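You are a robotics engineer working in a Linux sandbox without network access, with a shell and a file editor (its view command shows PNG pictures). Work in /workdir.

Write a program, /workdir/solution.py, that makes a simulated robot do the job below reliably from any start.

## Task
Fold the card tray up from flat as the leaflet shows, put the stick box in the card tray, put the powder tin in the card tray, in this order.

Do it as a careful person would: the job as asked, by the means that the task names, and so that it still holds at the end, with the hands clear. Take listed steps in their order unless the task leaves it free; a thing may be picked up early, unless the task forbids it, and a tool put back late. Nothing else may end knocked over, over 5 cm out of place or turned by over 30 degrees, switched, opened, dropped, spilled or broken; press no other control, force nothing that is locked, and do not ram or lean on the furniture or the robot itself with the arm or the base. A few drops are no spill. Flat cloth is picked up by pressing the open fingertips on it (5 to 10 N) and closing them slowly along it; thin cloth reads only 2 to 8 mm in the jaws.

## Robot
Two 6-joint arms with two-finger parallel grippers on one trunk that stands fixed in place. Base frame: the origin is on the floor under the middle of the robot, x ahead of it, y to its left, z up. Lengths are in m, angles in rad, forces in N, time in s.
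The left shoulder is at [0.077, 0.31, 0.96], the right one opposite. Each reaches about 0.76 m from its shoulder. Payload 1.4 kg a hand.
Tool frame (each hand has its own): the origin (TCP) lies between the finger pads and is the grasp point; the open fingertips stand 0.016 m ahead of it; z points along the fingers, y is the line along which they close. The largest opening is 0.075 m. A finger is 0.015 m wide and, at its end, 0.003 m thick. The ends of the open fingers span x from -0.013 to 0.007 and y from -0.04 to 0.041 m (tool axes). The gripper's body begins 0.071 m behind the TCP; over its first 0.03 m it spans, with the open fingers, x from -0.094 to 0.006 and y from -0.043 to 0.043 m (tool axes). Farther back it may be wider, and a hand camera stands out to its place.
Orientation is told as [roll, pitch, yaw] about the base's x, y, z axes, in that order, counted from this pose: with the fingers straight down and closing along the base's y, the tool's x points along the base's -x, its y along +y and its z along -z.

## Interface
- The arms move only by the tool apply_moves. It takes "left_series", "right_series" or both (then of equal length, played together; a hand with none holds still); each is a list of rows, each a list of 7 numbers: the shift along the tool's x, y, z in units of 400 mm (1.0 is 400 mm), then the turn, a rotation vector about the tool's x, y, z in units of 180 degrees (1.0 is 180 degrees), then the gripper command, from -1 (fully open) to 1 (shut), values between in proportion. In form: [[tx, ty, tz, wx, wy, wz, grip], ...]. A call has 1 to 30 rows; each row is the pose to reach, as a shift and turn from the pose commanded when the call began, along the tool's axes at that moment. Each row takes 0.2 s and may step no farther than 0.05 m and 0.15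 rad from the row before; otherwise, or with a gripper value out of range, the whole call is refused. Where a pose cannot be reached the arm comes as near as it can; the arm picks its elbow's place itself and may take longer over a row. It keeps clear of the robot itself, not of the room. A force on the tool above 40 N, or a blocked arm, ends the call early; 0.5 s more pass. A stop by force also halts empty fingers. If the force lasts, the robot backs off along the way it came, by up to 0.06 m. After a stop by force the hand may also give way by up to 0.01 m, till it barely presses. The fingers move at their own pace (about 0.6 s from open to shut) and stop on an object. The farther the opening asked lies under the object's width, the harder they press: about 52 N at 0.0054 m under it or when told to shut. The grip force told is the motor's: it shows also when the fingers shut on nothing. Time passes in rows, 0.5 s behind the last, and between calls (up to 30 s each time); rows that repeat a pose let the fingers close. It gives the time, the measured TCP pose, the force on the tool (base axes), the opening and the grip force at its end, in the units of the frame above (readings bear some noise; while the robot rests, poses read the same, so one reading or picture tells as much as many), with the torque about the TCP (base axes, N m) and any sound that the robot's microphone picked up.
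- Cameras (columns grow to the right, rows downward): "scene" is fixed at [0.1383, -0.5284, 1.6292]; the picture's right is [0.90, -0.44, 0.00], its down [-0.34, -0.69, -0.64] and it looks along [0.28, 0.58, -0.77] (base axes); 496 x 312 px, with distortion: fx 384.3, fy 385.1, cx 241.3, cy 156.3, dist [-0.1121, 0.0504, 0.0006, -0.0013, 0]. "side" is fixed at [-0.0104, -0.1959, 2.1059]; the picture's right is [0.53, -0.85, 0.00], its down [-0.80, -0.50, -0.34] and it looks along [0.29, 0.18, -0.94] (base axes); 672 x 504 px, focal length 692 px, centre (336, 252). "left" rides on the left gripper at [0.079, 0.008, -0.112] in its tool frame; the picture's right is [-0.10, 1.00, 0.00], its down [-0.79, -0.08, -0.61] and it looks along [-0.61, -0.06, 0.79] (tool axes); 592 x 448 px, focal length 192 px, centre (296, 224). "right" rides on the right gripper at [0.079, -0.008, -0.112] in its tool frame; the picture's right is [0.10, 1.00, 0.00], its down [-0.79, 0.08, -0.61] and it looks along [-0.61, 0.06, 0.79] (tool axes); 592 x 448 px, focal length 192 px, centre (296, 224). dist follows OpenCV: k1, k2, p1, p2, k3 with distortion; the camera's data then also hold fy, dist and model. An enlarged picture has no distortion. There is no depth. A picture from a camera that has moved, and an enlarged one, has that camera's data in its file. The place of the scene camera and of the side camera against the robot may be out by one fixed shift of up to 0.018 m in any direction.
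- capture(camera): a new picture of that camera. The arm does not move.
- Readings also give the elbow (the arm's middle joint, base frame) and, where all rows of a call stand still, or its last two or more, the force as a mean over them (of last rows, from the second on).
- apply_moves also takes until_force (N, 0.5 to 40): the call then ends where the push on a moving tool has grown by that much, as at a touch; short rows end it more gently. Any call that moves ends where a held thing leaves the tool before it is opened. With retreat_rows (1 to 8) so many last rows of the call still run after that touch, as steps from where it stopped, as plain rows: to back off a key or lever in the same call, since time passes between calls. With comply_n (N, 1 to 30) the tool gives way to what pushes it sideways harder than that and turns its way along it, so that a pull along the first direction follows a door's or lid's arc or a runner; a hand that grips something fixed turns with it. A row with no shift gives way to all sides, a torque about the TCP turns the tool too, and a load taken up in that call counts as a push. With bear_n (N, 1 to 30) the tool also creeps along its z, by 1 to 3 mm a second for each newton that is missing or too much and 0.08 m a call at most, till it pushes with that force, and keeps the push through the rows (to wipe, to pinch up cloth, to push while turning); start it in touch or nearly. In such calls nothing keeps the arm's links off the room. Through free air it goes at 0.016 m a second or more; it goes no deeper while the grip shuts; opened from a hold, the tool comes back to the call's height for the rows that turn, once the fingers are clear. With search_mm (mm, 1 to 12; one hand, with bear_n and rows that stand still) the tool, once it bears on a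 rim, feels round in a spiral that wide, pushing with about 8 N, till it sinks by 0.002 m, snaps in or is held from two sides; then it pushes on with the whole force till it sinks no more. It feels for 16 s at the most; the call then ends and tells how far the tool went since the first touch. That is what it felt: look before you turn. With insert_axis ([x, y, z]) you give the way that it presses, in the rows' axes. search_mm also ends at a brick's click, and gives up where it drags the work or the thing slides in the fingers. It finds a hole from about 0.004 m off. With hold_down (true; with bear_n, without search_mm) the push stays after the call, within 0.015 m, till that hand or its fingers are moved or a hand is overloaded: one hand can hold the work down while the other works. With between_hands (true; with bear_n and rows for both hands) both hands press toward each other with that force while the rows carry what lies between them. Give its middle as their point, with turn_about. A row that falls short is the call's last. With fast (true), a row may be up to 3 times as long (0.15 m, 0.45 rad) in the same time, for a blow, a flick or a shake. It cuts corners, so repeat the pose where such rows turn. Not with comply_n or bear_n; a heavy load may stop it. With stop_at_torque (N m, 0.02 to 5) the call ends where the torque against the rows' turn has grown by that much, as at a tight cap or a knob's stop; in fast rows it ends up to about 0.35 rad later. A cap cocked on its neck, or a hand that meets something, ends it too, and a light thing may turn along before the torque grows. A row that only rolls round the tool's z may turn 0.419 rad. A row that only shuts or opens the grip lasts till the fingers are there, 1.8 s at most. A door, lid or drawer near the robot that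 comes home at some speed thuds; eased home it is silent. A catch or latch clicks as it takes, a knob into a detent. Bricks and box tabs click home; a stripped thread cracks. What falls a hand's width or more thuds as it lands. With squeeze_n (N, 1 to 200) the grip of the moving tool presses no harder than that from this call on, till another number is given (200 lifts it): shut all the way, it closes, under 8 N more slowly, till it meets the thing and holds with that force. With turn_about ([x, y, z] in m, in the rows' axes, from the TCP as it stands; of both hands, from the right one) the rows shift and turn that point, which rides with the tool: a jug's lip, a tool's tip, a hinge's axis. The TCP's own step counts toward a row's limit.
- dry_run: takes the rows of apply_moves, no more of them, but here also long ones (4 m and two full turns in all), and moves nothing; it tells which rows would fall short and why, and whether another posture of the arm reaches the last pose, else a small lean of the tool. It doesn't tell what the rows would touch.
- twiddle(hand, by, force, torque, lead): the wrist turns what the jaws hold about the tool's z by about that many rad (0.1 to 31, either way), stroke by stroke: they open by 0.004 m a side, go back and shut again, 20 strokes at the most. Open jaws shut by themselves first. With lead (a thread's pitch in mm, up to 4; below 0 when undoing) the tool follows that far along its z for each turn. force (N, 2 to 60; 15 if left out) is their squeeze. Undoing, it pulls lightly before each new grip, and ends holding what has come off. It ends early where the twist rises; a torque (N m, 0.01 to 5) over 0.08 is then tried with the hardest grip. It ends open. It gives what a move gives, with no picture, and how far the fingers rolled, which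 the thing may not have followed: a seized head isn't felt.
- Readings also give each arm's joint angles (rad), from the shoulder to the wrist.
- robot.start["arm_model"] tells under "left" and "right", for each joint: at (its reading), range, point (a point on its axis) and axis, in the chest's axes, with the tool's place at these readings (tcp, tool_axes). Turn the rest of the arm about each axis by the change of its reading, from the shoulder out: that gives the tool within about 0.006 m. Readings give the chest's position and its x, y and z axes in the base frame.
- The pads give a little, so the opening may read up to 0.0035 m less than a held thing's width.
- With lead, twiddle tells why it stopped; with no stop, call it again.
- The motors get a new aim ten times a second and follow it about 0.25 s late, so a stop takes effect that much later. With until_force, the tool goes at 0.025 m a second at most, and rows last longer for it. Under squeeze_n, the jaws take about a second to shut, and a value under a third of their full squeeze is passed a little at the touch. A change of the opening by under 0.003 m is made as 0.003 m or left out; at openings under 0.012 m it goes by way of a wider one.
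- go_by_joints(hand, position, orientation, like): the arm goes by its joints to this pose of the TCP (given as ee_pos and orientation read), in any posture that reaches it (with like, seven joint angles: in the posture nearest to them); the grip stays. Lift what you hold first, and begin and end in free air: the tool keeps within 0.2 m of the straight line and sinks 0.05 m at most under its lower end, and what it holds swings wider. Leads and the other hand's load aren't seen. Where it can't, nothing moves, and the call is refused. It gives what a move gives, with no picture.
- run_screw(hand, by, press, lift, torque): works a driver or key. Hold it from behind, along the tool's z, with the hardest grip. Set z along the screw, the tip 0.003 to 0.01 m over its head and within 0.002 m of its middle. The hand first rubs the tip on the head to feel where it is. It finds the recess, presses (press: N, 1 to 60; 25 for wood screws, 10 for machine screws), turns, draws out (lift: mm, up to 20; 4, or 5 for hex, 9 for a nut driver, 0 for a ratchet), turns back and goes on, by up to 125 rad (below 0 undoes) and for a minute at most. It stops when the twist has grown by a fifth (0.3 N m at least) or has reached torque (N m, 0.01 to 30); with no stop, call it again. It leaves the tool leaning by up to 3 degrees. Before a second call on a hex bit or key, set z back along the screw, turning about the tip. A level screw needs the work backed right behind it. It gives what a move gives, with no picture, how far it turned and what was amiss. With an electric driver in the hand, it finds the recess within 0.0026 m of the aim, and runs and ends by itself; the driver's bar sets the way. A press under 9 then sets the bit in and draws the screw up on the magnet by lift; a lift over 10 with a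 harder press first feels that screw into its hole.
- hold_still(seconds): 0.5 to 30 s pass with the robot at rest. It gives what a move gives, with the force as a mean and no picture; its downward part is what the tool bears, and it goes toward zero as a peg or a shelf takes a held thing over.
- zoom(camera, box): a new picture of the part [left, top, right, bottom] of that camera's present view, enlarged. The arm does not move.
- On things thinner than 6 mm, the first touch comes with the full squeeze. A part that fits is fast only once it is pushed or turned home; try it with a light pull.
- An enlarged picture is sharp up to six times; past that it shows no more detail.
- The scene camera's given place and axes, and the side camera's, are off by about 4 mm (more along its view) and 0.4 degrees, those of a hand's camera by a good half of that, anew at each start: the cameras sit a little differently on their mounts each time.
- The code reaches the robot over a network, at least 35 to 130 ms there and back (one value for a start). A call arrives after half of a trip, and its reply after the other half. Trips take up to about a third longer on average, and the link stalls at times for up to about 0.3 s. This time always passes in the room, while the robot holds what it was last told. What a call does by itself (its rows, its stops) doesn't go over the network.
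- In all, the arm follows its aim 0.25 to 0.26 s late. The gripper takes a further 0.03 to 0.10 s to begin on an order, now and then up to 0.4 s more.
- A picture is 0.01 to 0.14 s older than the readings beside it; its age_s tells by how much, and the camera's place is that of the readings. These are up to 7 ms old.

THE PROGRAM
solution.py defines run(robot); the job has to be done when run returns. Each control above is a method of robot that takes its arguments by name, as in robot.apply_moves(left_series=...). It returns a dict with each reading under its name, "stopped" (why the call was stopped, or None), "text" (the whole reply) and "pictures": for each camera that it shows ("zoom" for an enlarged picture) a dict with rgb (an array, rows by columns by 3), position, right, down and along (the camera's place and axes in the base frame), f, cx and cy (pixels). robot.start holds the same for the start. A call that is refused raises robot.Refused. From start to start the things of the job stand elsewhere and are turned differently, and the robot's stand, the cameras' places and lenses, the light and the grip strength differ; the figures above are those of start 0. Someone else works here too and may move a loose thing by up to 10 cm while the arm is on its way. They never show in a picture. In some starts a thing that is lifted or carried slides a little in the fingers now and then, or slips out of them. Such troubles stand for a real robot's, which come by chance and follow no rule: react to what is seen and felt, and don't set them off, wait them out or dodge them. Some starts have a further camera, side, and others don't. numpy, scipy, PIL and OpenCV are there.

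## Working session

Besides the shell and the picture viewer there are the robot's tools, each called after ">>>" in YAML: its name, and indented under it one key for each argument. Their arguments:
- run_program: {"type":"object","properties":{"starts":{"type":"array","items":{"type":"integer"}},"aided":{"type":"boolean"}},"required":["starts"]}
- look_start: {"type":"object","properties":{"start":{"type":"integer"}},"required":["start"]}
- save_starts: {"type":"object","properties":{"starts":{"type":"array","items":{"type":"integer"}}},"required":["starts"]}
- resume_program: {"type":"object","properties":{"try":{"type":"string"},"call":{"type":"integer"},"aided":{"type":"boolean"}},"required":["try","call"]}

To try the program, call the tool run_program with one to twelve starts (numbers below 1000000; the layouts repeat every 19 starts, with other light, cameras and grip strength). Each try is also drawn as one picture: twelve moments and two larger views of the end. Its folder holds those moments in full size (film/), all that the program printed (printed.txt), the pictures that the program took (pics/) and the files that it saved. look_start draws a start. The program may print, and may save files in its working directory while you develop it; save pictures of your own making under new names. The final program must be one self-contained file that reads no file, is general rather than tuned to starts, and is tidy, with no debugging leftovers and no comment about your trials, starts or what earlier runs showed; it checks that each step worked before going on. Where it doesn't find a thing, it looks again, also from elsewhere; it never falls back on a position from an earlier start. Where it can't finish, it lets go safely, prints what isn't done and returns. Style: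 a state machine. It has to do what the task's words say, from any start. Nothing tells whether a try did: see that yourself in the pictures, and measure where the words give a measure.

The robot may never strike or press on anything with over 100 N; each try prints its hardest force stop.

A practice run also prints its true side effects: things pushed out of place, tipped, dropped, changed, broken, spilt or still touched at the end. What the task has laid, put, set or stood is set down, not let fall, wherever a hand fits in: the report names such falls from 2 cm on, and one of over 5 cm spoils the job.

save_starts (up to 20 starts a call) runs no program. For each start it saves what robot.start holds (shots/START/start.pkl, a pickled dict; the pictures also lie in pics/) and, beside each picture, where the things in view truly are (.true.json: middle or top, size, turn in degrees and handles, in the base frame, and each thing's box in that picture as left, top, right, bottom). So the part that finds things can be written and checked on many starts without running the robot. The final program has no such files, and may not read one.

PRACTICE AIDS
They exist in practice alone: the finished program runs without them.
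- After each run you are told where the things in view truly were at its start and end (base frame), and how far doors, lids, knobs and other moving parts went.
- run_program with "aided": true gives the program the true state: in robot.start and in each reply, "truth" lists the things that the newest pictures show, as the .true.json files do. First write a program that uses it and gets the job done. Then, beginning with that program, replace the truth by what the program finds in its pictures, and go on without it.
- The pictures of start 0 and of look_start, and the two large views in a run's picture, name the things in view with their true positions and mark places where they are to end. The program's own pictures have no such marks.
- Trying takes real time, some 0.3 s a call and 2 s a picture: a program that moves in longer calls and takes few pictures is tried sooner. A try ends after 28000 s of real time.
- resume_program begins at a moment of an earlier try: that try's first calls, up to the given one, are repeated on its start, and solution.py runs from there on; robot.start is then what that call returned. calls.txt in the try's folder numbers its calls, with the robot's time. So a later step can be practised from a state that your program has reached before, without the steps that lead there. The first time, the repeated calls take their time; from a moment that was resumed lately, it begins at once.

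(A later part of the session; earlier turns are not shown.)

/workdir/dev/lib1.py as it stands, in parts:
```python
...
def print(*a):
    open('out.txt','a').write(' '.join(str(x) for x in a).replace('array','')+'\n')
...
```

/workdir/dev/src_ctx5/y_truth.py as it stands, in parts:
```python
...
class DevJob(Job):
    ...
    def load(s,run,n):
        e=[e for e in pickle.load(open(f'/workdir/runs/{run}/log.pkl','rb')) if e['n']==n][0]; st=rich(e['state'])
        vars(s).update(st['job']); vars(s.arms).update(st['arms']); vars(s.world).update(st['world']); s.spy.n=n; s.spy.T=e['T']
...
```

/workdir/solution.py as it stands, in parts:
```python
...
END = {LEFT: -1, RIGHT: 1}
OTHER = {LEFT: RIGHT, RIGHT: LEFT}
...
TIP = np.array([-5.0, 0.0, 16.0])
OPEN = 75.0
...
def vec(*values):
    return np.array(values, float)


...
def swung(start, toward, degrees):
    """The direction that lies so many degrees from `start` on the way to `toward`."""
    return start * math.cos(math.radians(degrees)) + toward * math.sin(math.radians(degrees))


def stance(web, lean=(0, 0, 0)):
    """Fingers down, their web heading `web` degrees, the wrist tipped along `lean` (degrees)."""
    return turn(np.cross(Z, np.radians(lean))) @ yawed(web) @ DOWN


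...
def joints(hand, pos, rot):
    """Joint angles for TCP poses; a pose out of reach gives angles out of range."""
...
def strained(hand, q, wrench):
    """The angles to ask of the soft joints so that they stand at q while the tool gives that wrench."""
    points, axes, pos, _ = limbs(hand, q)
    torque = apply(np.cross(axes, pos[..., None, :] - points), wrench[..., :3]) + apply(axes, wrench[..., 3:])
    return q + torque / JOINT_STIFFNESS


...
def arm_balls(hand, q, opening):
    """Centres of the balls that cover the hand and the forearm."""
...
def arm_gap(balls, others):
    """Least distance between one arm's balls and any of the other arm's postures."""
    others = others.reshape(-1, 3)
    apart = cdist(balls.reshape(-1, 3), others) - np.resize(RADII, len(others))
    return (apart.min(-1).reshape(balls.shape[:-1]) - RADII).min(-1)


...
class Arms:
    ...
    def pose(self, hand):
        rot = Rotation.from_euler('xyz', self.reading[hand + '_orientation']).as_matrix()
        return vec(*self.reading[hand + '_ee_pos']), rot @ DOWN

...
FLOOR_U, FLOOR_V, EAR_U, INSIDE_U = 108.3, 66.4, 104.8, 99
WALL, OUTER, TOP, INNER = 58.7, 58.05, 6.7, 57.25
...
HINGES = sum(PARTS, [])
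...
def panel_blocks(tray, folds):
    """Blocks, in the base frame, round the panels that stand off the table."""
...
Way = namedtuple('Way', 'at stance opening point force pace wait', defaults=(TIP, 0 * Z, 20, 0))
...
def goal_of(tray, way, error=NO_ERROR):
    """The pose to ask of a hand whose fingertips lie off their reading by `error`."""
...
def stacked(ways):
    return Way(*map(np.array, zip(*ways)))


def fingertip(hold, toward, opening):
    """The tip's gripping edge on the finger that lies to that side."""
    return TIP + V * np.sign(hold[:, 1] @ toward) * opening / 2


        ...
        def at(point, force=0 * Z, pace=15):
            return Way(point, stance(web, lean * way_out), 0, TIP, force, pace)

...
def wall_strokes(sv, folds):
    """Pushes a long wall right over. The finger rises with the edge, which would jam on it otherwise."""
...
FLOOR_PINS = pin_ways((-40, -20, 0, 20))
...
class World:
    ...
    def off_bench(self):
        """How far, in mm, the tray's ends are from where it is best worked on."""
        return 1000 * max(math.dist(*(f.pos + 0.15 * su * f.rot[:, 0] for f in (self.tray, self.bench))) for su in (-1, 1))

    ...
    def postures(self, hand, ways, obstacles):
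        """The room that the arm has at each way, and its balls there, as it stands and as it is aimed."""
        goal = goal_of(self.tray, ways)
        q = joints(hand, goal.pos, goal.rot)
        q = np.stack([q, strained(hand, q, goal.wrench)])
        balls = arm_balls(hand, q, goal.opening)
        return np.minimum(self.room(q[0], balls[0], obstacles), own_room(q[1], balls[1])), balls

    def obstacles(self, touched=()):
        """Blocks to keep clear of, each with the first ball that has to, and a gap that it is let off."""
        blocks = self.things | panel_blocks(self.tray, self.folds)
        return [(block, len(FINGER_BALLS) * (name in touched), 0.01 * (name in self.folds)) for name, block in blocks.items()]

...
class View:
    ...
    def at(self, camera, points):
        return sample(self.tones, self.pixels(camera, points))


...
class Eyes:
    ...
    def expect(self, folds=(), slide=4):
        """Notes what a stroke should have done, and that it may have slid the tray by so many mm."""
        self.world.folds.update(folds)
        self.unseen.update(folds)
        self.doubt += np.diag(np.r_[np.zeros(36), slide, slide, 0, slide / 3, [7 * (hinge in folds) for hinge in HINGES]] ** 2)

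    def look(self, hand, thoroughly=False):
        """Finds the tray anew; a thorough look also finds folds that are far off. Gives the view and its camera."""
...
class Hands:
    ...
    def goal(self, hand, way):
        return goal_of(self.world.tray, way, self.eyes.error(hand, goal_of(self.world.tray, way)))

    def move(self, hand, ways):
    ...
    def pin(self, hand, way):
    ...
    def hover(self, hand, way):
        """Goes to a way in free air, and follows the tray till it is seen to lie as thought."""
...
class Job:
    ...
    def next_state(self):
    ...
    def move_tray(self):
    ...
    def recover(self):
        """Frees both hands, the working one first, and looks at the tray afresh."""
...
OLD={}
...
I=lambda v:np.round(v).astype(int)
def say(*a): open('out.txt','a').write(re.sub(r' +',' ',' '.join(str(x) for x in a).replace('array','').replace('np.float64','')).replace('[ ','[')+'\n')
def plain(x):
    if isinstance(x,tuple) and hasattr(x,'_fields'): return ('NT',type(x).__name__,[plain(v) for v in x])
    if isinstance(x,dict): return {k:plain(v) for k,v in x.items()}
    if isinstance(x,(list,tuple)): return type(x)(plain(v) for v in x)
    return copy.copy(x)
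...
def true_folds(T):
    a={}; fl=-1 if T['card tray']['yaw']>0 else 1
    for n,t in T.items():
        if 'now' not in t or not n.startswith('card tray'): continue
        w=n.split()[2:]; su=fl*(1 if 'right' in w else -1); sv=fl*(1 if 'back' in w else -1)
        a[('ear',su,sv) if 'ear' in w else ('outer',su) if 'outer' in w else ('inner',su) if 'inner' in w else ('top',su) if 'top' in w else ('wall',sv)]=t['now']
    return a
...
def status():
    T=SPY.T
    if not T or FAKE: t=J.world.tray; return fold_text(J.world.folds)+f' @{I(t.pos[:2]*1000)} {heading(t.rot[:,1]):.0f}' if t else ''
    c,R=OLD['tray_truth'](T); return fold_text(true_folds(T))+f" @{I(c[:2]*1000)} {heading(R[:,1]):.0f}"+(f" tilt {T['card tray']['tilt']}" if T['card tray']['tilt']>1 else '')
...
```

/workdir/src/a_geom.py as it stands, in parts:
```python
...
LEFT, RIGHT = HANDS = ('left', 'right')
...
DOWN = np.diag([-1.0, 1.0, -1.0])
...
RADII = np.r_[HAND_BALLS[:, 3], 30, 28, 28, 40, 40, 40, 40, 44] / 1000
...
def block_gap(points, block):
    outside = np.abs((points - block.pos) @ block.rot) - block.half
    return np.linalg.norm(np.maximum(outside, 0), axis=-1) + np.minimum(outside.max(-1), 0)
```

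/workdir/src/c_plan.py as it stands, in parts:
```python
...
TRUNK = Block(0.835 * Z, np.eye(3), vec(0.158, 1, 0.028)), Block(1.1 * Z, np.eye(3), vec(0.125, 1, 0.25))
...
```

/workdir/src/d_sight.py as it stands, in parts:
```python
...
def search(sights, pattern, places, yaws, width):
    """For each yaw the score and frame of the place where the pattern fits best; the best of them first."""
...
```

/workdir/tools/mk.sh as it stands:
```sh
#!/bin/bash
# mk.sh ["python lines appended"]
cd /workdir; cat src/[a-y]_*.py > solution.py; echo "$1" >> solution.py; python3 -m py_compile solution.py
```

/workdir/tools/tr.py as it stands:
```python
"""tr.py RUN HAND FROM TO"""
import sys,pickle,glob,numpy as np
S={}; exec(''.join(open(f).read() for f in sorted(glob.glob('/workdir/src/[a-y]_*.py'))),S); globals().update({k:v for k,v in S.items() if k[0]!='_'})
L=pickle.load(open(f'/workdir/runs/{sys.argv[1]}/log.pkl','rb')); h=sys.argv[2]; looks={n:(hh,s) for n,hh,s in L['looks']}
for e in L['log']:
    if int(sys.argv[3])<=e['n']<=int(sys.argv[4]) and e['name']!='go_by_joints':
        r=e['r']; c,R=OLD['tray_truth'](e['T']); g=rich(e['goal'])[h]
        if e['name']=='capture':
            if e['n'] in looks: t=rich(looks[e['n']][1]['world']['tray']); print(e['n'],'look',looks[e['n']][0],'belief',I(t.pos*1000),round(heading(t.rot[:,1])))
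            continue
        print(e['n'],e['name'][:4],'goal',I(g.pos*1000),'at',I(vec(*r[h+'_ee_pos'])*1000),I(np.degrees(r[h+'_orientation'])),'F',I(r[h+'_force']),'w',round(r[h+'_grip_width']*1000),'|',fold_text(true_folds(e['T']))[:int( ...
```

```bash
cd /workdir && cut -c1-170 runs/072_start3/out.txt
```

```text
 82 l [-80 -123 3] [-1 1 0] F [-3 -3 0] w75 W 22 48 @[387 -4] 2
 83 l [-80 -115 20] [-1 4 0] F [2 1 -5] w75 W 34 48 @[387 -4] 2
 84 l [-80 -105 31] [-1 0 -2] F [1 -2 -5] w75 W 44 48 @[387 -4] 2
 85 l [-80 -87 41] [-5 -6 -4] F [-3 -6 -2] w75 W 53 48 @[390 -3] -0
 86 l [-80 -68 44] [-11 -9 -5] F [-7 -11 1] w75 W 55 48 @[398 -5] -5
 87 l [-80 -51 40] [-13 -13 -2] F [0 -4 2] w75 W 56 48 @[405 -7] -9
 88 l [-80 -38 33] [-20 -25 -8] F [-7 -11 3] w75 W 37 48 @[413 -11] -14
 90 l [-80 -31 25] [-24 -30 -22] F [0 -6 8] w75 W 12 48 @[419 -15] -17
 91 l [-80 -40 35] [-19 -12 -8] F [1 2 -3] w75 W 37 48 @[419 -15] -17
 92 l [-80 -58 45] [-6 -5 1] F [4 3 -1] w75 W 28 48 @[419 -15] -17
 93 l [-80 -84 47] [-1 0 0] F [4 5 -2] w75 W 28 48 @[419 -15] -17
 94 l [-80 -84 97] [-1 -1 -1] F [-2 0 -4] w75 W 28 48 @[419 -15] -17
68 fold_wall -1 room 17 l [-80 -136]0[0 -10] pin [50 20]60[23 -13] TROUBLE 97 the left camera does not find the tray | W 28 48 @[419 -15] -17
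END 97 sim 245 real 79 cpu 10
```

```bash
cd /workdir && cat > /tmp/f.py <<'E'
import pickle,sys,numpy as np
L=pickle.load(open(f'runs/{sys.argv[1]}/log.pkl','rb'))['log']
for e in L:
    if int(sys.argv[2])<=e['n']<=int(sys.argv[3]) and 'left_force' in e['r'] and e['name']!='capture':
        T=e['T']['card tray']; print(e['n'],e['name'][:5],np.round(e['r']['left_force']),np.round(e['r']['right_force']),np.round(np.array(e['r']['right_ee_pos'])*1000),np.round(np.array(T['centre'])*1000,1),T['yaw'],T['tilt'])
E
python3 /tmp/f.py 072_start3 74 90; echo; python3 /tmp/f.py 068_start5 76 86
```

```text
75 apply [ 3. -1. -0.] [-1. -1.  5.] [410. -37. 763.] [387.  -5. 740.] 92.0 0
76 apply [2. 0. 0.] [ 4.  3. 18.] [405. -43. 758.] [387.  -4. 740.] 92.0 0
77 apply [-1.  1.  2.] [ 5.  3. 16.] [405. -43. 758.] [387.  -4. 740.] 92.0 0
78 go_by [-1.  0.  1.] [ 4.  3. 17.] [405. -43. 758.] [387.  -4. 740.] 92.0 0
80 apply [-0. -1.  3.] [ 4.  3. 16.] [405. -43. 758.] [387.  -4. 740.] 92.0 0
82 apply [-3.  3.  0.] [ 5.  3. 17.] [405. -43. 758.] [387.  -4. 740.] 92.0 0
83 apply [ 1. -2. -5.] [ 4.  3. 16.] [405. -43. 758.] [387.  -4. 740.] 92.0 0
84 apply [-2. -1. -5.] [ 4.  4. 16.] [405. -43. 758.] [387.  -4. 740.] 92.0 0
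85 apply [-6.  3. -2.] [ 3.  4. 17.] [406. -42. 758.] [390.  -3. 740.] 90.0 0
86 apply [-11.   7.   1.] [ 4.  2. 15.] [407. -45. 758.] [398.  -5. 740.] 85.0 0
87 apply [-4. -0.  2.] [ 4.  1. 15.] [409. -47. 758.] [405.  -7. 740.] 81.0 0
88 apply [-11.   6.   4.] [ 5.  1. 15.] [411. -52. 758.] [413. -11. 740.] 76.0 0
89 apply [-6. -0.  7.] [ 3. -1. 16.] [411. -55. 758.] [419. -15. 740.] 72.0 0
90 hold_ [-6. -0.  8.] [ 2. -0. 18.] [411. -55. 758.] [419. -15. 740.] 72.0 0

76 apply [ 0.  0. -3.] [-3. -2.  4.] [398. -65. 766.] [405. -25. 735.] -87.0 0
77 apply [ 2.  0. -2.] [ 1.  1. 22.] [395. -72. 759.] [405. -25. 735.] -87.0 0
78 apply [-3.  8.  0.] [ 2.  2. 23.] [395. -72. 759.] [405. -25. 735.] -87.0 0
79 go_by [-3.  3. -0.] [ 1.  2. 23.] [395. -72. 759.] [405. -25. 735.] -87.0 0
81 apply [-0. -1.  2.] [ 0.  2. 22.] [395. -72. 759.] [405. -25. 735.] -87.0 0
83 apply [-8.  2. 16.] [ 0.  2. 22.] [395. -72. 759.] [405. -25. 735.] -87.0 0
84 hold_ [-6.  2. 14.] [ 1.  2. 23.] [395. -72. 759.] [405. -25. 735.] -87.0 0
85 apply [-1.  3. -3.] [ 2.  1. 23.] [395. -72. 759.] [405. -25. 735.] -87.0 0
86 apply [ 2. -2. -1.] [ 0.  1. 23.] [395. -72. 759.] [405. -25. 735.] -87.0 0
```

```bash
cd /workdir && cat > dev/x3.py <<'E'
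def main(j):
    world,hands,arms=j.world,j.hands,j.arms
    while True:
        st=j.next_state()
        if st[0].__name__=='fold_wall': break
        st[0](*st[1:])
    rng=np.random.default_rng(int(1e4*world.tray.pos[0])); sv=min((1,-1),key=lambda s:world.folds['wall',s]); out=sv*V; rec=[]; t0=time.time()
    def setup():
        swept=[block for angle in (90,) for block in panel_blocks(world.tray, world.folds | {('wall', sv): angle}).values()]
        plan=world.plan(wall_strokes(sv,world.folds),FLOOR_PINS,swept); hands.pin(OTHER[plan.hand],plan.pin); hands.hover(plan.hand,plan.ways[0]); return plan
    plan=setup()
    for k in range(200):
        if time.time()-t0>1000 or len(rec)>=45: break
        hand=plan.hand; u=plan.ways[0].at[0]
        p=dict(lean=rng.choice([20,10,0,-10]),P0=rng.choice([0.5,2]),last=rng.choice([16,11,6]),up=rng.choice([0,2]),push=rng.choice([1.5,2.5]))
        hold=stance(90+90*END[hand],p['lean']*out); pt=fingertip(hold,out,OPEN); hinge=vec(u,sv*FLOOR_V,2)
        def edge(angle,depth,clear=0,force=0*Z,pace=7): return Way(hinge+WALL*swung(out,Z,angle)-depth*(Z+math.tan(math.radians(p['lean']))*out)+(1+clear)*out,hold,OPEN,pt,force,pace)
        start=true_folds(SPY.T)['wall',sv]; world.folds['wall',sv]=start; bite=min(22,WALL*math.sin(math.radians(start))-1)
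        w0=edge(start,bite,14,pace=15); ways=[w0._replace(at=w0.at+70*Z),w0,edge(start,bite,0,-p['P0']*out)]
        ways+=[edge(a,np.interp(a,(start,70),(bite,min(bite,p['last']))),0,p['push']*swung(out,Z,a+90)+p['up']*Z) for a in (35,50,70) if a>start+5]
        ways+=[edge(90,max(p['last'],10),1,-3.5*out)]
        g=goal_of(world.tray,stacked(ways)); q=joints(hand,g.pos,g.rot)
        o=arms.goal[OTHER[hand]]
        if world.postures(hand,stacked(ways),world.obstacles(HINGES))[0].min()<3 or arm_gap(arm_balls(hand,strained(hand,q,g.wrench),g.opening),arm_balls(OTHER[hand],joints(OTHER[hand],o.pos,o.rot),o.opening)).min()<.02: continue
        try:
            hands.move(hand,ways[:2]); j.eyes.expect(); j.eyes.look(hand); c0,R0=OLD['tray_truth'](SPY.T); tr=[]
            for part in ([[w] for w in ways[2:]] if len(rec)%4==0 else [ways[2:]]):
                hands.move(hand,part); pos,R=arms.pose(hand); G=arms.goal[hand]
                tr.append((round(true_folds(SPY.T)['wall',sv]),*I((1000*(pos-G.pos)+(R-G.rot)@TIP)@world.tray.rot*(1,sv,1))[1:].tolist()))
            c1,R1=OLD['tray_truth'](SPY.T)
            p.update(start=start,end=tr[-1][0],slide=1000*math.dist(c0,c1),tr=tr,sv=sv,hand=hand,x=c0[0]); rec.append(p); pickle.dump(rec,open('rec.pkl','wb'))
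            flat=lambda v,z,f=0:Way(vec(u,sv*v,z),hold,OPEN,pt,-f*Z,10)
            hands.move(hand,[ways[-1]._replace(force=0*Z),flat(115,50),flat(115,80)])
            world.folds['wall',sv]=true_folds(SPY.T)['wall',sv]; j.eyes.expect(slide=4+p['slide']); j.eyes.look(hand)
            if world.off_bench()>45:
                j.move_tray(); plan=setup(); hand=plan.hand; u=plan.ways[0].at[0]; hold=plan.ways[0].stance; pt=fingertip(hold,out,OPEN)
            if world.folds['wall',sv]>24:
                z=rng.choice([9,13]); hands.move(hand,[flat(85,70),flat(85,30),flat(100,18,1),flat(106,z,3),flat(106,60),flat(125,80)])
        except Trouble as t:
            say('trouble',t,p); j.recover(); plan=setup()
    say(len(rec),status())
E
tools/mk.sh "MAX_TROUBLE=9" && cat dev/x3.py >> solution.py && python3 -m py_compile solution.py
```

```text
(no output)
```

>>> run_program:
  starts: [3,9,2]
  aided: true

```text
start 3: the program ran to its end; ended at 902 s after 393 calls; force stops 0; side effects: card tray is still touched; picture: runs/073_start3/film.png
truly, at the start (base frame, m): card tray middle [0.46, 0.101, 0.74], turned 109.0 degrees; stick box middle [0.355, 0.411, 0.749], turned 151.0 degrees; card tray inside top [0.457, 0.1, 0.741], turned 109.0 degrees; powder tin middle [0.58, -0.146, 0.76], turned 63.0 degrees; card tray right back ear middle [0.328, 0.198, 0.74], turned to 0.0 degrees (shut 90.0, open 0.0); card tray right wall top middle [0.406, 0.262, 0.74], turned to 0.0 degrees (shut 90.0, open 0.0); card tray right outer wall middle [0.416, 0.231, 0.74], turned to 0.0 degrees (shut 90.0, open 0.0); card tray right inner wall middle [0.395, 0.292, 0.74], turned to 0.0 degrees (shut 90.0, open 0.0); card tray back wall middle [0.37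, 0.07, 0.74], turned to 0.0 degrees (shut 90.0, open 0.0); card tray right front ear middle [0.506, 0.259, 0.74], turned to 0.0 degrees (shut 90.0, open 0.0); card tray front wall middle [0.551, 0.132, 0.74], turned to 0.0 degrees (shut 90.0, open 0.0); card tray left back ear middle [0.415, -0.057, 0.74], turned to 0.0 degrees (shut 90.0, open 0.0); card tray left outer wall middle [0.505, -0.029, 0.74], turned to 0.0 degrees (shut 90.0, open 0.0); card tray left wall top middle [0.515, -0.06, 0.74], turned to 0.0 degrees (shut 90.0, open 0.0); card tray left front ear middle [0.593, 0.004, 0.74], turned to 0.0 degrees (shut 90.0, open 0.0); leaflet middle [0.727, 0.129, 0.871], turned -91.0 degrees
truly, at the end (base frame, m): card tray middle [0.398, -0.028, 0.74], turned 81.0 degrees; stick box middle [0.355, 0.411, 0.749], turned 151.0 degrees; card tray inside top [0.394, -0.028, 0.741], turned 81.0 degrees; powder tin middle [0.58, -0.146, 0.76], turned 63.0 degrees; card tray left outer wall middle [0.376, -0.164, 0.74], turned to 0.1 degrees (shut 90.0, open 0.0); card tray right back ear middle [0.329, 0.119, 0.753], turned to -0.0 degrees (shut 90.0, open 0.0); card tray back wall middle [0.307, -0.014, 0.754], turned to 29.0 degrees (shut 90.0, open 0.0); card tray left back ear middle [0.287, -0.147, 0.753], turned to -0.1 degrees (shut 90.0, open 0.0); card tray front wall middle [0.483, -0.042, 0.762], turned to 47.9 degrees (shut 90.0, open 0.0); card tray left wall top middle [0.371, -0.196, 0.74], turned to -0.0 degrees (shut 90.0, open 0.0); card tray left front ear middle [0.461, -0.175, 0.76], turned to -0.0 degrees (shut 90.0, open 0.0); card tray right outer wall middle [0.419, 0.107, 0.74], turned to 0.0 degrees (shut 90.0, open 0.0); card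 tray left inner wall middle [0.366, -0.228, 0.74], turned to -0.0 degrees (shut 90.0, open 0.0); card tray right wall top middle [0.424, 0.139, 0.74], turned to -0.0 degrees (shut 90.0, open 0.0); card tray right inner wall middle [0.429, 0.171, 0.74], turned to -0.0 degrees (shut 90.0, open 0.0); card tray right front ear middle [0.503, 0.091, 0.761], turned to -0.0 degrees (shut 90.0, open 0.0)
truly, parts that move: card tray right back ear turns from 90 (shut) to 0 (open) degrees: 0 at the start, -0.1 to 0.1 on the way, -0 at the end; card tray right wall top turns from 90 (shut) to 0 (open) degrees: 0 at the start, 0 to 0 on the way, -0 at the end; card tray right outer wall turns from 90 (shut) to 0 (open) degrees: 0 at the start, 0 to 2.7 on the way, 0 at the end; card tray right inner wall turns from 90 (shut) to 0 (open) degrees: 0 at the start, 0 to 0 on the way, -0 at the end; card tray back wall turns from 90 (shut) to 0 (open) degrees: 0 at the start, 0 to 92.6 on the way, 29 at the end; card tray right front ear turns from 90 (shut) to 0 (open) degrees: 0 at the start, 0 to 0 on the way, -0 at the end; card tray front wall turns from 90 (shut) to 0 (open) degrees: 0 at the start, 0 to 84.4 on the way, 47.9 at the end; card tray left back ear turns from 90 (shut) to 0 (open) degrees: 0 at the start, -0.1 to 0 on the way, -0.1 at the end

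start 9: the program ran to its end; ended at 862 s after 386 calls; force stops 0; side effects: card tray is still touched; picture: runs/073_start9/film.png
truly, at the start (base frame, m): card tray middle [0.477, -0.064, 0.748], turned -70.0 degrees; stick box middle [0.708, 0.13, 0.757], turned -93.0 degrees; card tray inside top [0.481, -0.062, 0.749], turned -70.0 degrees; powder tin middle [0.517, -0.414, 0.768], turned -40.0 degrees; card tray left inner wall middle [0.407, 0.125, 0.748], turned to 0.0 degrees (shut 90.0, open 0.0); card tray right front ear middle [0.436, -0.223, 0.748], turned to 0.0 degrees (shut 90.0, open 0.0); card tray left wall top middle [0.418, 0.095, 0.748], turned to 0.0 degrees (shut 90.0, open 0.0); card tray left outer wall middle [0.43, 0.065, 0.748], turned to 0.0 degrees (shut 90.0, open 0.0); card tray left front ear middle [0.342, 0.03, 0.748], turned to 0.0 degrees (shut 90.0, open 0.0)
truly, at the end (base frame, m): card tray middle [0.39, -0.003, 0.748], turned -85.0 degrees; stick box middle [0.708, 0.13, 0.757], turned -93.0 degrees; card tray inside top [0.394, -0.003, 0.749], turned -85.0 degrees; powder tin middle [0.517, -0.414, 0.768], turned -40.0 degrees; card tray front wall middle [0.303, -0.011, 0.768], turned to 44.4 degrees (shut 90.0, open 0.0); card tray left back ear middle [0.47, 0.138, 0.76], turned to -0.0 degrees (shut 90.0, open 0.0); card tray right outer wall middle [0.401, -0.14, 0.748], turned to 0.2 degrees (shut 90.0, open 0.0); card tray back wall middle [0.482, 0.004, 0.761], turned to 26.4 degrees (shut 90.0, open 0.0); card tray right front ear middle [0.315, -0.145, 0.767], turned to -0.0 degrees (shut 90.0, open 0.0); card tray right wall top middle [0.404, -0.173, 0.748], turned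 to -0.0 degrees (shut 90.0, open 0.0); card tray left outer wall middle [0.378, 0.134, 0.748], turned to 0.0 degrees (shut 90.0, open 0.0); card tray right back ear middle [0.492, -0.13, 0.76], turned to -0.3 degrees (shut 90.0, open 0.0); card tray left wall top middle [0.376, 0.166, 0.748], turned to -0.0 degrees (shut 90.0, open 0.0); card tray right inner wall middle [0.407, -0.204, 0.748], turned to -0.0 degrees (shut 90.0, open 0.0); card tray left inner wall middle [0.373, 0.198, 0.748], turned to -0.0 degrees (shut 90.0, open 0.0); card tray left front ear middle [0.293, 0.124, 0.767], turned to -0.0 degrees (shut 90.0, open 0.0)
truly, parts that move: card tray left inner wall turns from 90 (shut) to 0 (open) degrees: 0 at the start, 0 to 0 on the way, -0 at the end; card tray right front ear turns from 90 (shut) to 0 (open) degrees: 0 at the start, 0 to 0 on the way, -0 at the end; card tray left wall top turns from 90 (shut) to 0 (open) degrees: 0 at the start, 0 to 0 on the way, -0 at the end; card tray left outer wall turns from 90 (shut) to 0 (open) degrees: 0 at the start, 0 to 2.3 on the way, 0 at the end; card tray left front ear turns from 90 (shut) to 0 (open) degrees: 0 at the start, 0 to 0 on the way, -0 at the end; card tray left back ear turns from 90 (shut) to 0 (open) degrees: 0 at the start, -0.3 to 0 on the way, -0 at the end; card tray front wall turns from 90 (shut) to 0 (open) degrees: 0 at the start, 0 to 78.6 on the way, 44.4 at the end; card tray back wall turns from 90 (shut) to 0 (open) degrees: 0 at the start, 0 to 91.9 on the way, 26.4 at the end

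start 2: the program ran to its end; ended at 145 s after 55 calls; force stops 0; side effects: card tray front is still touched; card tray back is still touched; picture: runs/073_start2/film.png
truly, at the start (base frame, m): card tray middle [0.306, -0.031, 0.739], turned 88.0 degrees; stick box middle [0.438, 0.179, 0.748], turned -53.0 degrees; card tray inside top [0.302, -0.031, 0.74], turned 88.0 degrees; powder tin middle [0.386, -0.413, 0.759], turned 52.0 degrees; card tray left outer wall middle [0.301, -0.169, 0.739], turned to 0.0 degrees (shut 90.0, open 0.0); card tray left wall top middle [0.3, -0.201, 0.739], turned to 0.0 degrees (shut 90.0, open 0.0); card tray left inner wall middle [0.298, -0.233, 0.739], turned to 0.0 degrees (shut 90.0, open 0.0); card tray left back ear middle [0.207, -0.162, 0.739], turned to 0.0 degrees (shut 90.0, open 0.0); card tray left front ear middle [0.395, -0.17, 0.739], turned to 0.0 degrees (shut 90.0, open 0.0); card tray back wall middle [0.211, -0.028, 0.739], turned to 0.0 degrees (shut 90.0, open 0.0); card tray front wall middle [0.402, -0.035, 0.739], turned to 0.0 degrees (shut 90.0, open 0.0); card tray right inner wall middle [0.314, 0.17, 0.739], turned to 0.0 degrees (shut 90.0, open 0.0); card tray right wall top middle [0.313, 0.138, 0.739], turned to 0.0 degrees (shut 90.0, open 0.0); card tray right outer wall middle [0.312, 0.106, 0.739], turned to 0.0 degrees (shut 90.0, open 0.0); leaflet middle [0.614, -0.071, 0.87], turned -98.0 degrees; card tray right back ear middle [0.217, 0.107, 0.739], turned to 0.0 degrees (shut 90.0, open 0.0)
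truly, at the end (base frame, m): card tray middle [0.325, -0.006, 0.739], turned 88.0 degrees; stick box middle [0.497, 0.157, 0.748], turned 81.0 degrees; card tray inside top [0.321, -0.006, 0.741], turned 88.0 degrees; powder tin middle [0.386, -0.413, 0.759], turned 52.0 degrees; card tray back wall middle [0.229, -0.004, 0.739], turned to -0.0 degrees (shut 90.0, open 0.0); card tray front wall middle [0.42, -0.009, 0.739], turned to 0.1 degrees (shut 90.0, open 0.0); card tray right front ear middle [0.423, 0.125, 0.739], turned to 0.1 degrees (shut 90.0, open 0.0); card tray right outer wall middle [0.329, 0.131, 0.739], turned to 0.0 degrees (shut 90.0, open 0.0); card tray right back ear middle [0.235, 0.131, 0.739], turned to 0.0 degrees (shut 90.0, open 0.0); card tray left back ear middle [0.227, -0.138, 0.739], turned to 0.0 degrees (shut 90.0, open 0.0); card tray right wall top middle [0.33, 0.163, 0.739], turned to 0.0 degrees (shut 90.0, open 0.0); card tray right inner wall middle [0.331, 0.195, 0.739], turned to 0.0 degrees (shut 90.0, open 0.0); card tray left outer wall middle [0.321, -0.144, 0.739], turned to 0.0 degrees (shut 90.0, open 0.0); card tray left front ear middle [0.415, -0.144, 0.739], turned to -0.0 degrees (shut 90.0, open 0.0); card tray left wall top middle [0.32, -0.176, 0.739], turned to 0.0 degrees (shut 90.0, open 0.0); leaflet middle [0.614, -0.071, 0.87], turned -98.0 degrees
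truly, parts that move: card tray left outer wall turns from 90 (shut) to 0 (open) degrees: 0 at the start, 0 to 0 on the way, 0 at the end; card tray left wall top turns from 90 (shut) to 0 (open) degrees: 0 at the start, 0 to 0 on the way, 0 at the end; card tray left inner wall turns from 90 (shut) to 0 (open) degrees: 0 at the start, 0 to 0 on the way, 0 at the end; card tray left back ear turns from 90 (shut) to 0 (open) degrees: 0 at the start, 0 to 0 on the way, 0 at the end; card tray left front ear turns from 90 (shut) to 0 (open) degrees: 0 at the start, 0 to 0 on the way, -0 at the end; card tray back wall turns from 90 (shut) to 0 (open) degrees: 0 at the start, 0 to 0 on the way, -0 at the end; card tray front wall turns from 90 (shut) to 0 (open) degrees: 0 at the start, 0 to 0.1 on the way, 0.1 at the end; card tray right inner wall turns from 90 (shut) to 0 (open) degrees: 0 at the start, 0 to 0 on the way, 0 at the end
```

```bash
cd /workdir && tools/mk.sh "MAX_TROUBLE=4"; cat > /tmp/an.py <<'E'
import pickle, numpy as np, glob
for f in sorted(glob.glob('runs/073_start*/rec.pkl')):
    R=pickle.load(open(f,'rb')); print(f,len(R),'start',np.percentile([x['start'] for x in R],[0,50,100]))
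    for x in R: x['ok']=x['end']>75 and x['slide']<3
    for k in 'lean P0 last up push'.split():
        print(' ',k,{float(v):'%d/%d'%(sum(x['ok'] for x in R if x[k]==v),sum(x[k]==v for x in R)) for v in sorted({x[k] for x in R})})
    for x in R:
        if not x['ok']: print('  ',*[x[k] for k in 'lean P0 last up push'.split()],round(x['start']),round(x['slide']),str(x['tr']).replace(' ',''))
E
python3 /tmp/an.py; tail -4 runs/073_start2/out.txt | cut -c1-300; head -5 runs/073_start2/out.txt | cut -c1-200
```

```text
runs/073_start3/rec.pkl 45 start [21.5 28.8 34. ]
  lean {0.0: '14/14', 10.0: '12/12', 20.0: '16/19'}
  P0 {0.5: '23/26', 2.0: '19/19'}
  last {6.0: '18/18', 11.0: '16/18', 16.0: '8/9'}
  up {0.0: '14/17', 2.0: '28/28'}
  push {1.5: '22/22', 2.5: '20/23'}
   20 0.5 11 0 2.5 22 5 [(22,-1,-1),(36,-2,0),(48,0,-3),(63,5,-8),(73,6,-9)]
   20 0.5 11 0 2.5 29 3 [(78,6,-6)]
   20 0.5 16 0 2.5 26 4 [(75,8,-8)]
runs/073_start9/rec.pkl 45 start [21.  28.2 37.3]
  lean {-10.0: '17/22', 0.0: '23/23'}
  P0 {0.5: '18/22', 2.0: '22/23'}
  last {6.0: '19/22', 11.0: '10/12', 16.0: '11/11'}
  up {0.0: '22/22', 2.0: '18/23'}
  push {1.5: '22/25', 2.5: '18/20'}
   -10 0.5 6 2 1.5 30 0 [(40,-21,-6)]
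   -10 2.0 6 2 2.5 28 0 [(28,8,14),(28,1,9),(43,1,8),(41,0,6),(39,-23,-6)]
   -10 0.5 6 2 2.5 27 0 [(27,11,15),(27,2,8),(29,-1,8),(29,-7,4),(29,-23,-7)]
   -10 0.5 11 2 1.5 23 0 [(23,-21,-6)]
   -10 0.5 11 2 1.5 26 0 [(26,12,16),(26,2,7),(26,1,6),(26,-2,6),(26,-19,-5)]
 raise Trouble(f'the {hand} arm stopped short: {reply["stopped"] or "out of reach"}')
<run_path>.Trouble: the left arm stopped short: out of reach

END 55 sim 145 real 139 cpu 37
0 survey | W 0 0 @[306 -31] -2 
12 clear_away stick box | W 0 0 @[306 -31] -2 
31 slide_blank room 20 l [-100 63]0[0 0] | W 0 0 @[325 -6] -2 
31 slide_blank room 20 l [-100 63]0[0 0] | W 0 0 @[325 -6] -2 
 55 left hand out of reach, approached as far as the arm can row 14 (row 14: the arm would meet the other arm; short by 0.007 m and 0.017 rad)
```

```bash
cd /workdir && cat > tools/meet.py <<'E'
"""where the robot refused for self collision: nearest balls by my model"""
import glob,pickle,sys,re,numpy as np
exec(''.join(open(f).read() for f in sorted(glob.glob('/workdir/src/[a-c]_*.py'))))
np.set_printoptions(precision=2,suppress=True,linewidth=170)
for f in sorted(sum((glob.glob(f'/workdir/runs/{a}*/log.pkl') for a in sys.argv[1:]),[])):
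    L=pickle.load(open(f,'rb'))['log']
    for e in L:
        m=re.search(r'row (\d+): the arm would meet (.*?); short by ([\d.]+) m',e['r'].get('text',''))
        if not m: continue
        r=e['r']; B={}; B2={}
        for h in HANDS:
            rot=Rotation.from_euler('xyz',r[h+'_orientation']).as_matrix()@DOWN; q=joints(h,np.array(r[h+'_ee_pos']),rot); B[h]=arm_balls(h,q,1000*r[h+'_grip_width'])
            g=e['goal'][h][2]; B2[h]=arm_balls(h,strained(h,joints(h,g[0],g[1]),g[3]),g[2])
        def near(a,b):
            D=cdist(a,b)-RADII-RADII[:,None]; i,j=np.unravel_index(D.argmin(),D.shape); return f'{1000*D.min():.0f}({i},{j})'
        tr={h:(np.minimum(*(block_gap(B2[h],b) for b in TRUNK))-RADII) for h in HANDS}
        print(f.split('/')[-2],e['n'],e['state'],m.groups(),'meas',near(B[LEFT],B[RIGHT]),'aim',near(B2[LEFT],B2[RIGHT]),'mix',near(B2[LEFT],B[RIGHT]),near(B[LEFT],B2[RIGHT]),'trunk',[f'{1000*t.min():.0f}({t.argmin()})' for t in tr.values()])
E
python3 tools/meet.py 06 07; python3 - <<'E'
import pickle
for run,n in (('071_start17',128),('071_start1',69),('073_start2',55)):
    e=[e for e in pickle.load(open(f'/workdir/runs/{run}/log.pkl','rb'))['log'] if e['n']==n][0]
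    print(run,{k:v for k,v in e['r'].items() if 'reach' in k or k in('stopped','left_ee_pos','right_ee_pos','left_joint angles','right_joint angles')}); print([l for l in e['r']['text'].split('\n') if 'row' in l][:3])
E
```

```text
067_start1 51  ('14', "the robot's body", '0.004') meas 85(28,31) aim 112(28,31) mix 86(28,13) 97(28,32) trunk ['113(28)', '-5(12)']
069_start2 142 crease_walls ('2', "the robot's body", '0.004') meas 317(15,13) aim 329(15,32) mix 317(15,13) 330(15,32) trunk ['-39(33)', '0(14)']
071_start1 69 fold_wall -1 ('5', "the robot's body", '0.007') meas 72(9,13) aim 81(15,13) mix 101(15,13) 59(5,13) trunk ['38(28)', '-19(33)']
071_start17 128 fold_wall 1 ('10', 'the other arm', '0.009') meas 8(24,31) aim 23(13,28) mix 17(12,14) 7(18,31) trunk ['84(33)', '92(28)']
071_start17 157 fold_wall 1 ('10', 'the other arm', '0.009') meas 10(24,31) aim 22(13,28) mix 18(12,14) 8(18,31) trunk ['85(33)', '93(28)']
071_start17 186 fold_wall 1 ('10', 'the other arm', '0.012') meas 9(24,31) aim 21(13,28) mix 17(12,14) 8(12,31) trunk ['84(33)', '94(28)']
071_start17 215 fold_wall 1 ('10', 'the other arm', '0.008') meas 10(24,31) aim 23(13,28) mix 18(12,14) 9(12,31) trunk ['85(33)', '94(28)']
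073_start2 55 crease_walls ('14', 'the other arm', '0.007') meas 59(33,35) aim 32(1,15) mix 18(3,15) 69(5,15) trunk ['101(33)', '-12(33)']
071_start17 {'stopped': None, 'left_ee_pos': [0.4163, 0.0572, 0.7942], 'left_joint angles': [0.564, 0.771, 0.0, 1.492, 0.784, 1.262, -1.007], 'left hand out of reach, approached as far as the arm can': 'row 10 (row 10: the arm would meet the other arm; short by 0.009 m and 0.017 rad)', 'right_ee_pos': [0.3354, -0.0722, 0.7549], 'right_joint angles': [0.576, 0.744, 0.0, 1.761, 0.703, 1.557, 1.056]}
['left hand out of reach, approached as far as the arm can: row 10 (row 10: the arm would meet the other arm; short by 0.009 m and 0.017 rad)']
071_start1 {'stopped': None, 'left_ee_pos': [0.3274, 0.06, 0.7725], 'left_joint angles': [0.391, 0.621, 0.0, 2.162, 0.044, 0.913, 0.55], 'right_ee_pos': [0.2451, -0.0918, 0.8085], 'right_joint angles': [1.026, 0.328, 0.0, 2.196, 0.559, 1.721, -0.628], 'right hand out of reach, approached as far as the arm can': "row 5 (row 5: the arm would meet the robot's body; short by 0.007 m and 0.0 rad)"}
["right hand out of reach, approached as far as the arm can: row 5 (row 5: the arm would meet the robot's body; short by 0.007 m and 0.0 rad)"]
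073_start2 {'stopped': None, 'left_ee_pos': [0.4089, 0.0365, 0.758], 'left_joint angles': [0.696, 1.026, 0.0, 1.185, 0.991, 1.491, -0.922], 'left hand out of reach, approached as far as the arm can': 'row 14 (row 14: the arm would meet the other arm; short by 0.007 m and 0.017 rad)', 'right_ee_pos': [0.2219, 0.0133, 0.7568], 'right_joint angles': [1.272, 1.073, 0.0, 1.283, 1.143, 1.913, -0.173]}
['left hand out of reach, approached as far as the arm can: row 14 (row 14: the arm would meet the other arm; short by 0.007 m and 0.017 rad)']
```

```bash
cd /workdir && ls tools; cat tools/vis.py | head -40; python3 - <<'E'
import pickle,numpy as np
for run,n in (('067_start1',51),('069_start2',142)):
    e=[e for e in pickle.load(open(f'/workdir/runs/{run}/log.pkl','rb'))['log'] if e['n']==n][0]
    print(run,{k:v for k,v in e['r'].items() if 'reach' in k or 'elbow' in k or k in('stopped',)})
E
python3 tools/tr.py 071_start11 left 72 90 | cut -c1-150
```

```text
bite.py
camerr.py
errmodel.py
errs.py
fake.py
fake2.py
folds.py
last.sh
layouts.py
meet.py
mk.sh
mkthings.py
mont.py
pert.py
pics.py
sub.py
surv.py
tintest.py
tr.py
track.py
vis.py
# offline helpers for vision tests
import glob,sys,pickle,time,os,json
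exec(''.join(open(f).read() for f in sorted(glob.glob('/workdir/src/[a-y]_*.py'))))
def mkview(r,h,pic=None,mount=0*Z):
    pose=lambda h:(vec(*r[h+'_ee_pos']),OLD['from_rpy'](r[h+'_orientation']))
    C=lambda k,m:arm_covers(k,joints(k,*pose(k)),1000*r[k+'_grip_width'],m)
    p,R=pose(h); return View(pic or r['pictures'][h],p+R@TIP/1000,R@mount,C(h,.005)[:4]+C(OTHER[h],.008))
def samples(runs):
    for run in runs:
        try: L=pickle.load(open(run+'/log.pkl','rb'))
        except Exception: continue
        last=None
        for e in L:
            r=e['r']
            if 'left_ee_pos' in r: last=r
            for h in HANDS:
                if h in r.get('pictures',{}) and last and 'T' in e:
                    yield f"{os.path.basename(run)[:3]}@{e['n']}{h[0]}",h,last,mkview(last,h,r['pictures'][h]),Frame(*OLD['tray_truth'](e['T'])),dict.fromkeys(HINGES,0.)|true_folds(e['T']),e['T']
def draw(fit,name='',k=2):
    im=fit.view.rgb[...,::-1].copy(); im[np.isnan(fit.view.tones[...,0]),0]=160; o=cv2.resize(im,None,fx=k,fy=k,interpolation=cv2.INTER_CUBIC); m=fit.match(1)
    for p,n,s in zip(m.pixels,m.normal,m.strength.max(1)):
        c=(p+.5)*k-.5; t=vec(-n[1],n[0])*2*k; cv2.line(o,tuple(((c-t)*8).astype(int)),tuple(((c+t)*8).astype(int)),(0,255,0) if s>.33 else (0,0,255),1,cv2.LINE_AA,3)
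    cv2.putText(o,name,(5,25),0,.8,(255,0,0),2); return o
def sheet(ims,cols,out='/tmp/m.png',w=None):
    if w: ims=[cv2.resize(i,(w,int(i.shape[0]*w/i.shape[1])),interpolation=cv2.INTER_AREA) for i in ims]
    ims=ims+[0*ims[0]]*(-len(ims)%cols); cv2.imwrite(out,np.vstack([np.hstack(ims[i:i+cols]) for i in range(0,len(ims),cols)]))
def shot(s):
    r=pickle.load(open(f'/workdir/shots/{s}/start.pkl','rb'))
    return r,{t['name']:t for f in glob.glob(f'/workdir/shots/{s}/pics/*.true.json') for t in json.load(open(f))['things']}
def topdown(sights,z,k=400):
    P=np.stack(np.meshgrid(1-np.arange(.9*k)/k,.65-np.arange(1.3*k)/k,[z],indexing='ij'),-1)[:,:,0]; acc=0; n=1e-6
    for v,c in sights:
        px=v.pixels(c,P).astype(np.float32); m=np.isfinite(v.at(c,P)[...,:1]); acc=acc+cv2.remap(v.rgb[...,::-1],px,None,cv2.INTER_LINEAR)*1.*m; n=n+m
    return (acc/n).astype(np.uint8).copy(),lambda p:(int((.65-p[1])*k),int((1-p[0])*k))
def captures(run):
    """(call entry, hand, View, state before look or None) for new-style runs"""
    run=glob.glob(f'/workdir/runs/{run}')[0]; L=pickle.load(open(run+'/log.pkl','rb')); looks={n:s for n,h,s in L['looks']}
    caps=[e for e in L['log'] if e['name']=='capture']
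    files=[f for f in sorted(glob.glob(run+'/pics/*.png'),key=lambda f:int(os.path.basename(f).split('_')[0])) if not os.path.basename(f).startswith('000')][-len(caps):]
    mounts=rich(L['marks'][max(L['marks'])]['eyes'])['mount']; last=None; k=0
067_start1 {'stopped': None, 'left_elbow': [0.252, 0.207, 1.1398], 'right_elbow': [0.1541, -0.2082, 1.1989], 'right hand out of reach, approached as far as the arm can': "row 14 (row 14: the arm would meet the robot's body; short by 0.004 m and 0.017 rad)"}
069_start2 {'stopped': None, 'left_elbow': [0.076, 0.3038, 1.2241], 'right_elbow': [0.1071, -0.256, 1.22], 'right hand out of reach, approached as far as the arm can': "row 2 (row 2: the arm would meet the robot's body; short by 0.004 m and 0.0 rad)"}
72 appl goal [445 139 877] at [450 140 882] [ -1 -15 -64] F [ 6 -2  2] w 2 | W 44 39  [445  53 790] 28 t 48
73 appl goal [445 139 877] at [449 139 882] [ -2 -15 -64] F [ 6 -1  2] w 2 | W 43 39  [444  52 790] 28 t 48
74 appl goal [445 139 877] at [448 139 883] [ -2 -15 -64] F [ 6 -1  2] w 2 | W 43 39  [443  52 790] 28 t 47
76 appl goal [491 164 779] at [486 160 783] [ -4 -14 -64] F [ 3 -2  2] w 2 | W 25 82  [458  59 738] 28 t 2
77 appl goal [491 164 779] at [486 160 782] [ -4 -14 -64] F [ 0 -2  3] w 2 | W 25 82  [458  59 738] 28 t 2
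79 look right belief [458  64 736] 28
80 appl goal [491 164 779] at [486 160 782] [ -4 -14 -64] F [-1  0  3] w 2 | W 25 82  [458  59 738] 28 t 2
82 appl goal [540 131 779] at [532 130 780] [  -4  -14 -103] F [-13   4   1] w 2 | W 25 82  [444  73 738] -11 t 1
83 appl goal [540 131 779] at [532 130 780] [  -4  -14 -103] F [-9  3  1] w 2 | W 25 82  [444  73 738] -11 t 1
85 look right belief [440  75 735] -12
86 appl goal [540 131 779] at [532 131 780] [  -4  -14 -104] F [-9  3  1] w 2 | W 25 82  [444  73 738] -12 t 1
88 appl goal [540 131 779] at [532 131 780] [  -4  -14 -104] F [-9  3  0] w 2 | W 25 82  [444  73 738] -12 t 1
89 appl goal [540 131 779] at [532 131 780] [  -4  -14 -104] F [-8  4  1] w 2 | W 25 82  [444  73 738] -12 t 1
90 appl goal [540 131 779] at [538 129 780] [  -3  -14 -104] F [-3  1  2] w 50 | W 25 47 [426  75 736] -7 t 0
```

```bash
cd /workdir && python3 - <<'E'
import pickle,numpy as np,glob,re
for f in sorted(glob.glob('/workdir/runs/0[67]*/log.pkl')):
    for e in pickle.load(open(f,'rb'))['log']:
        for k,v in e['r'].items():
            if 'out of reach' in k and 'goal' in e:
                h=k.split()[0]; print(f.split('/')[-2],e['n'],h,v[:130],np.round(1000*(np.array(e['r'][h+'_ee_pos'])-e['goal'][h][2][0])))
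E
sed -n 40,60p tools/vis.py; cat tools/track.py | head -30
```

```text
067_start1 51 right row 14 (row 14: the arm would meet the robot's body; short by 0.004 m and 0.017 rad) [9. 6. 6.]
069_start1 70 left row 1 (row 1: joint 4 at its end (1 is at the shoulder); short by 0.014 m and 0.052 rad) [ 0. -0. -0.]
069_start1 71 left row 1 (row 1: joint 4 at its end (1 is at the shoulder); short by 0.016 m and 0.07 rad) [0. 0. 0.]
069_start1 72 left row 1 (row 1: joint 4 at its end (1 is at the shoulder); short by 0.015 m and 0.07 rad) [0. 0. 0.]
069_start2 142 right row 2 (row 2: the arm would meet the robot's body; short by 0.004 m and 0.0 rad) [ 2. -1. 62.]
071_start1 69 right row 5 (row 5: the arm would meet the robot's body; short by 0.007 m and 0.0 rad) [-3. -1. 35.]
071_start17 128 left row 10 (row 10: the arm would meet the other arm; short by 0.009 m and 0.017 rad) [44.  0. 15.]
071_start17 157 left row 10 (row 10: the arm would meet the other arm; short by 0.009 m and 0.017 rad) [44.  1. 16.]
071_start17 186 left row 10 (row 10: the arm would meet the other arm; short by 0.012 m and 0.017 rad) [45.  1. 15.]
071_start17 215 left row 10 (row 10: the arm would meet the other arm; short by 0.008 m and 0.017 rad) [43. -0. 16.]
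073_start2 55 left row 14 (row 14: the arm would meet the other arm; short by 0.007 m and 0.017 rad) [ 10.  -1. -56.]
    mounts=rich(L['marks'][max(L['marks'])]['eyes'])['mount']; last=None; k=0
    for e in L['log']:
        if 'left_ee_pos' in e['r']: last=e['r']
        if e['name']=='capture':
            h=list(e['r']['pictures'])[0]; f=files[k]; k+=1; assert h in f,(f,h)
            if h not in HANDS: continue
            yield e,h,(lambda last=last,h=h,e=e,f=f:mkview(last,h,e['r']['pictures'][h]|dict(rgb=cv2.imread(f)[...,::-1].copy()),mounts[h])),(rich(looks[e['n']]) if e['n'] in looks else None),f
def thing_set(pat='*'):
    for f in sorted(glob.glob(f'/workdir/dev/things/{pat}.pkl')):
        for x in pickle.load(open(f,'rb')):
            x=rich(x); v=View.__new__(View); vars(v).update(x['v']); v.tones=v.tones.astype(np.float32); v.rgb=cv2.imdecode(v.rgb,1); W=World(); vars(W).update(x['W'])
            yield x['name'],v,x['cam'],W,x['true']
import sys,pickle,numpy as np
exec(open('/workdir/dev/lib0.py').read()+open('/workdir/dev/vis0.py').read())
L=pickle.load(open(f'/workdir/runs/{sys.argv[1]}/log.pkl','rb')); last=None
for e in L:
    c,R=tray_truth(e['T']); x=np.r_[c[:2]*1000,np.degrees(np.arctan2(R[1,0],R[0,0]))]
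    if last is None or abs(x-last).max()>1.5:
        r=e['r']; print(e['n'],e['name'],x.round(1),*[(R.T@(A(r[h+'_ee_pos'])-c)*1000).round() for h in ('left','right') if h+'_ee_pos' in r])
        last=x
```

```bash
cd /workdir && sed -i "s/for t in tr.values()\])/for t in tr.values()],[f'{1000*t[:33].min():.0f}({t[:33].argmin()})' for t in [np.minimum(*(block_gap(B[h],b) for b in TRUNK))-RADII for h in HANDS]])/" tools/meet.py && python3 tools/meet.py 067 069_start2 071_start1/ 071_start1 | grep body | cut -c1-40,130-260; cat > /tmp/g.py <<'E'
import glob,pickle,numpy as np
P=[]
for f in sorted(glob.glob('/workdir/runs/0[67]*/log.pkl')):
    for e in pickle.load(open(f,'rb'))['log']:
        for h in ('left','right'):
            if h+'_elbow' in e['r']: x=e['r'][h+'_elbow']; P.append((x[0],abs(x[1]),x[2]))
P=np.array(P)
for x in np.arange(.04,.2,.02):
    m=(P[:,0]>=x)&(P[:,0]<x+.02)
    if m.any(): print(round(x,2),P[m][P[m,1].argmin()])
E
python3 /tmp/g.py
```

```text
067_start1 51  ('14', "the robot's body")'] ['141(28)', '42(12)']
069_start2 142 crease_walls ('2', "the r39(33)', '0(14)'] ['61(28)', '8(2)']
071_start1 69 fold_wall -1 ('5', "the ro, '-19(33)'] ['67(28)', '3(12)']
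0.04 [0.04   0.2949 1.221 ]
0.06 [0.076 0.287 1.224]
0.08 [0.0991 0.2349 1.2179]
0.1 [0.1099 0.2022 1.208 ]
0.12 [0.134 0.059 1.086]
0.14 [0.1522 0.119  1.151 ]
0.16 [0.1771 0.0638 1.0629]
0.18 [0.1829 0.0798 1.0859]
```

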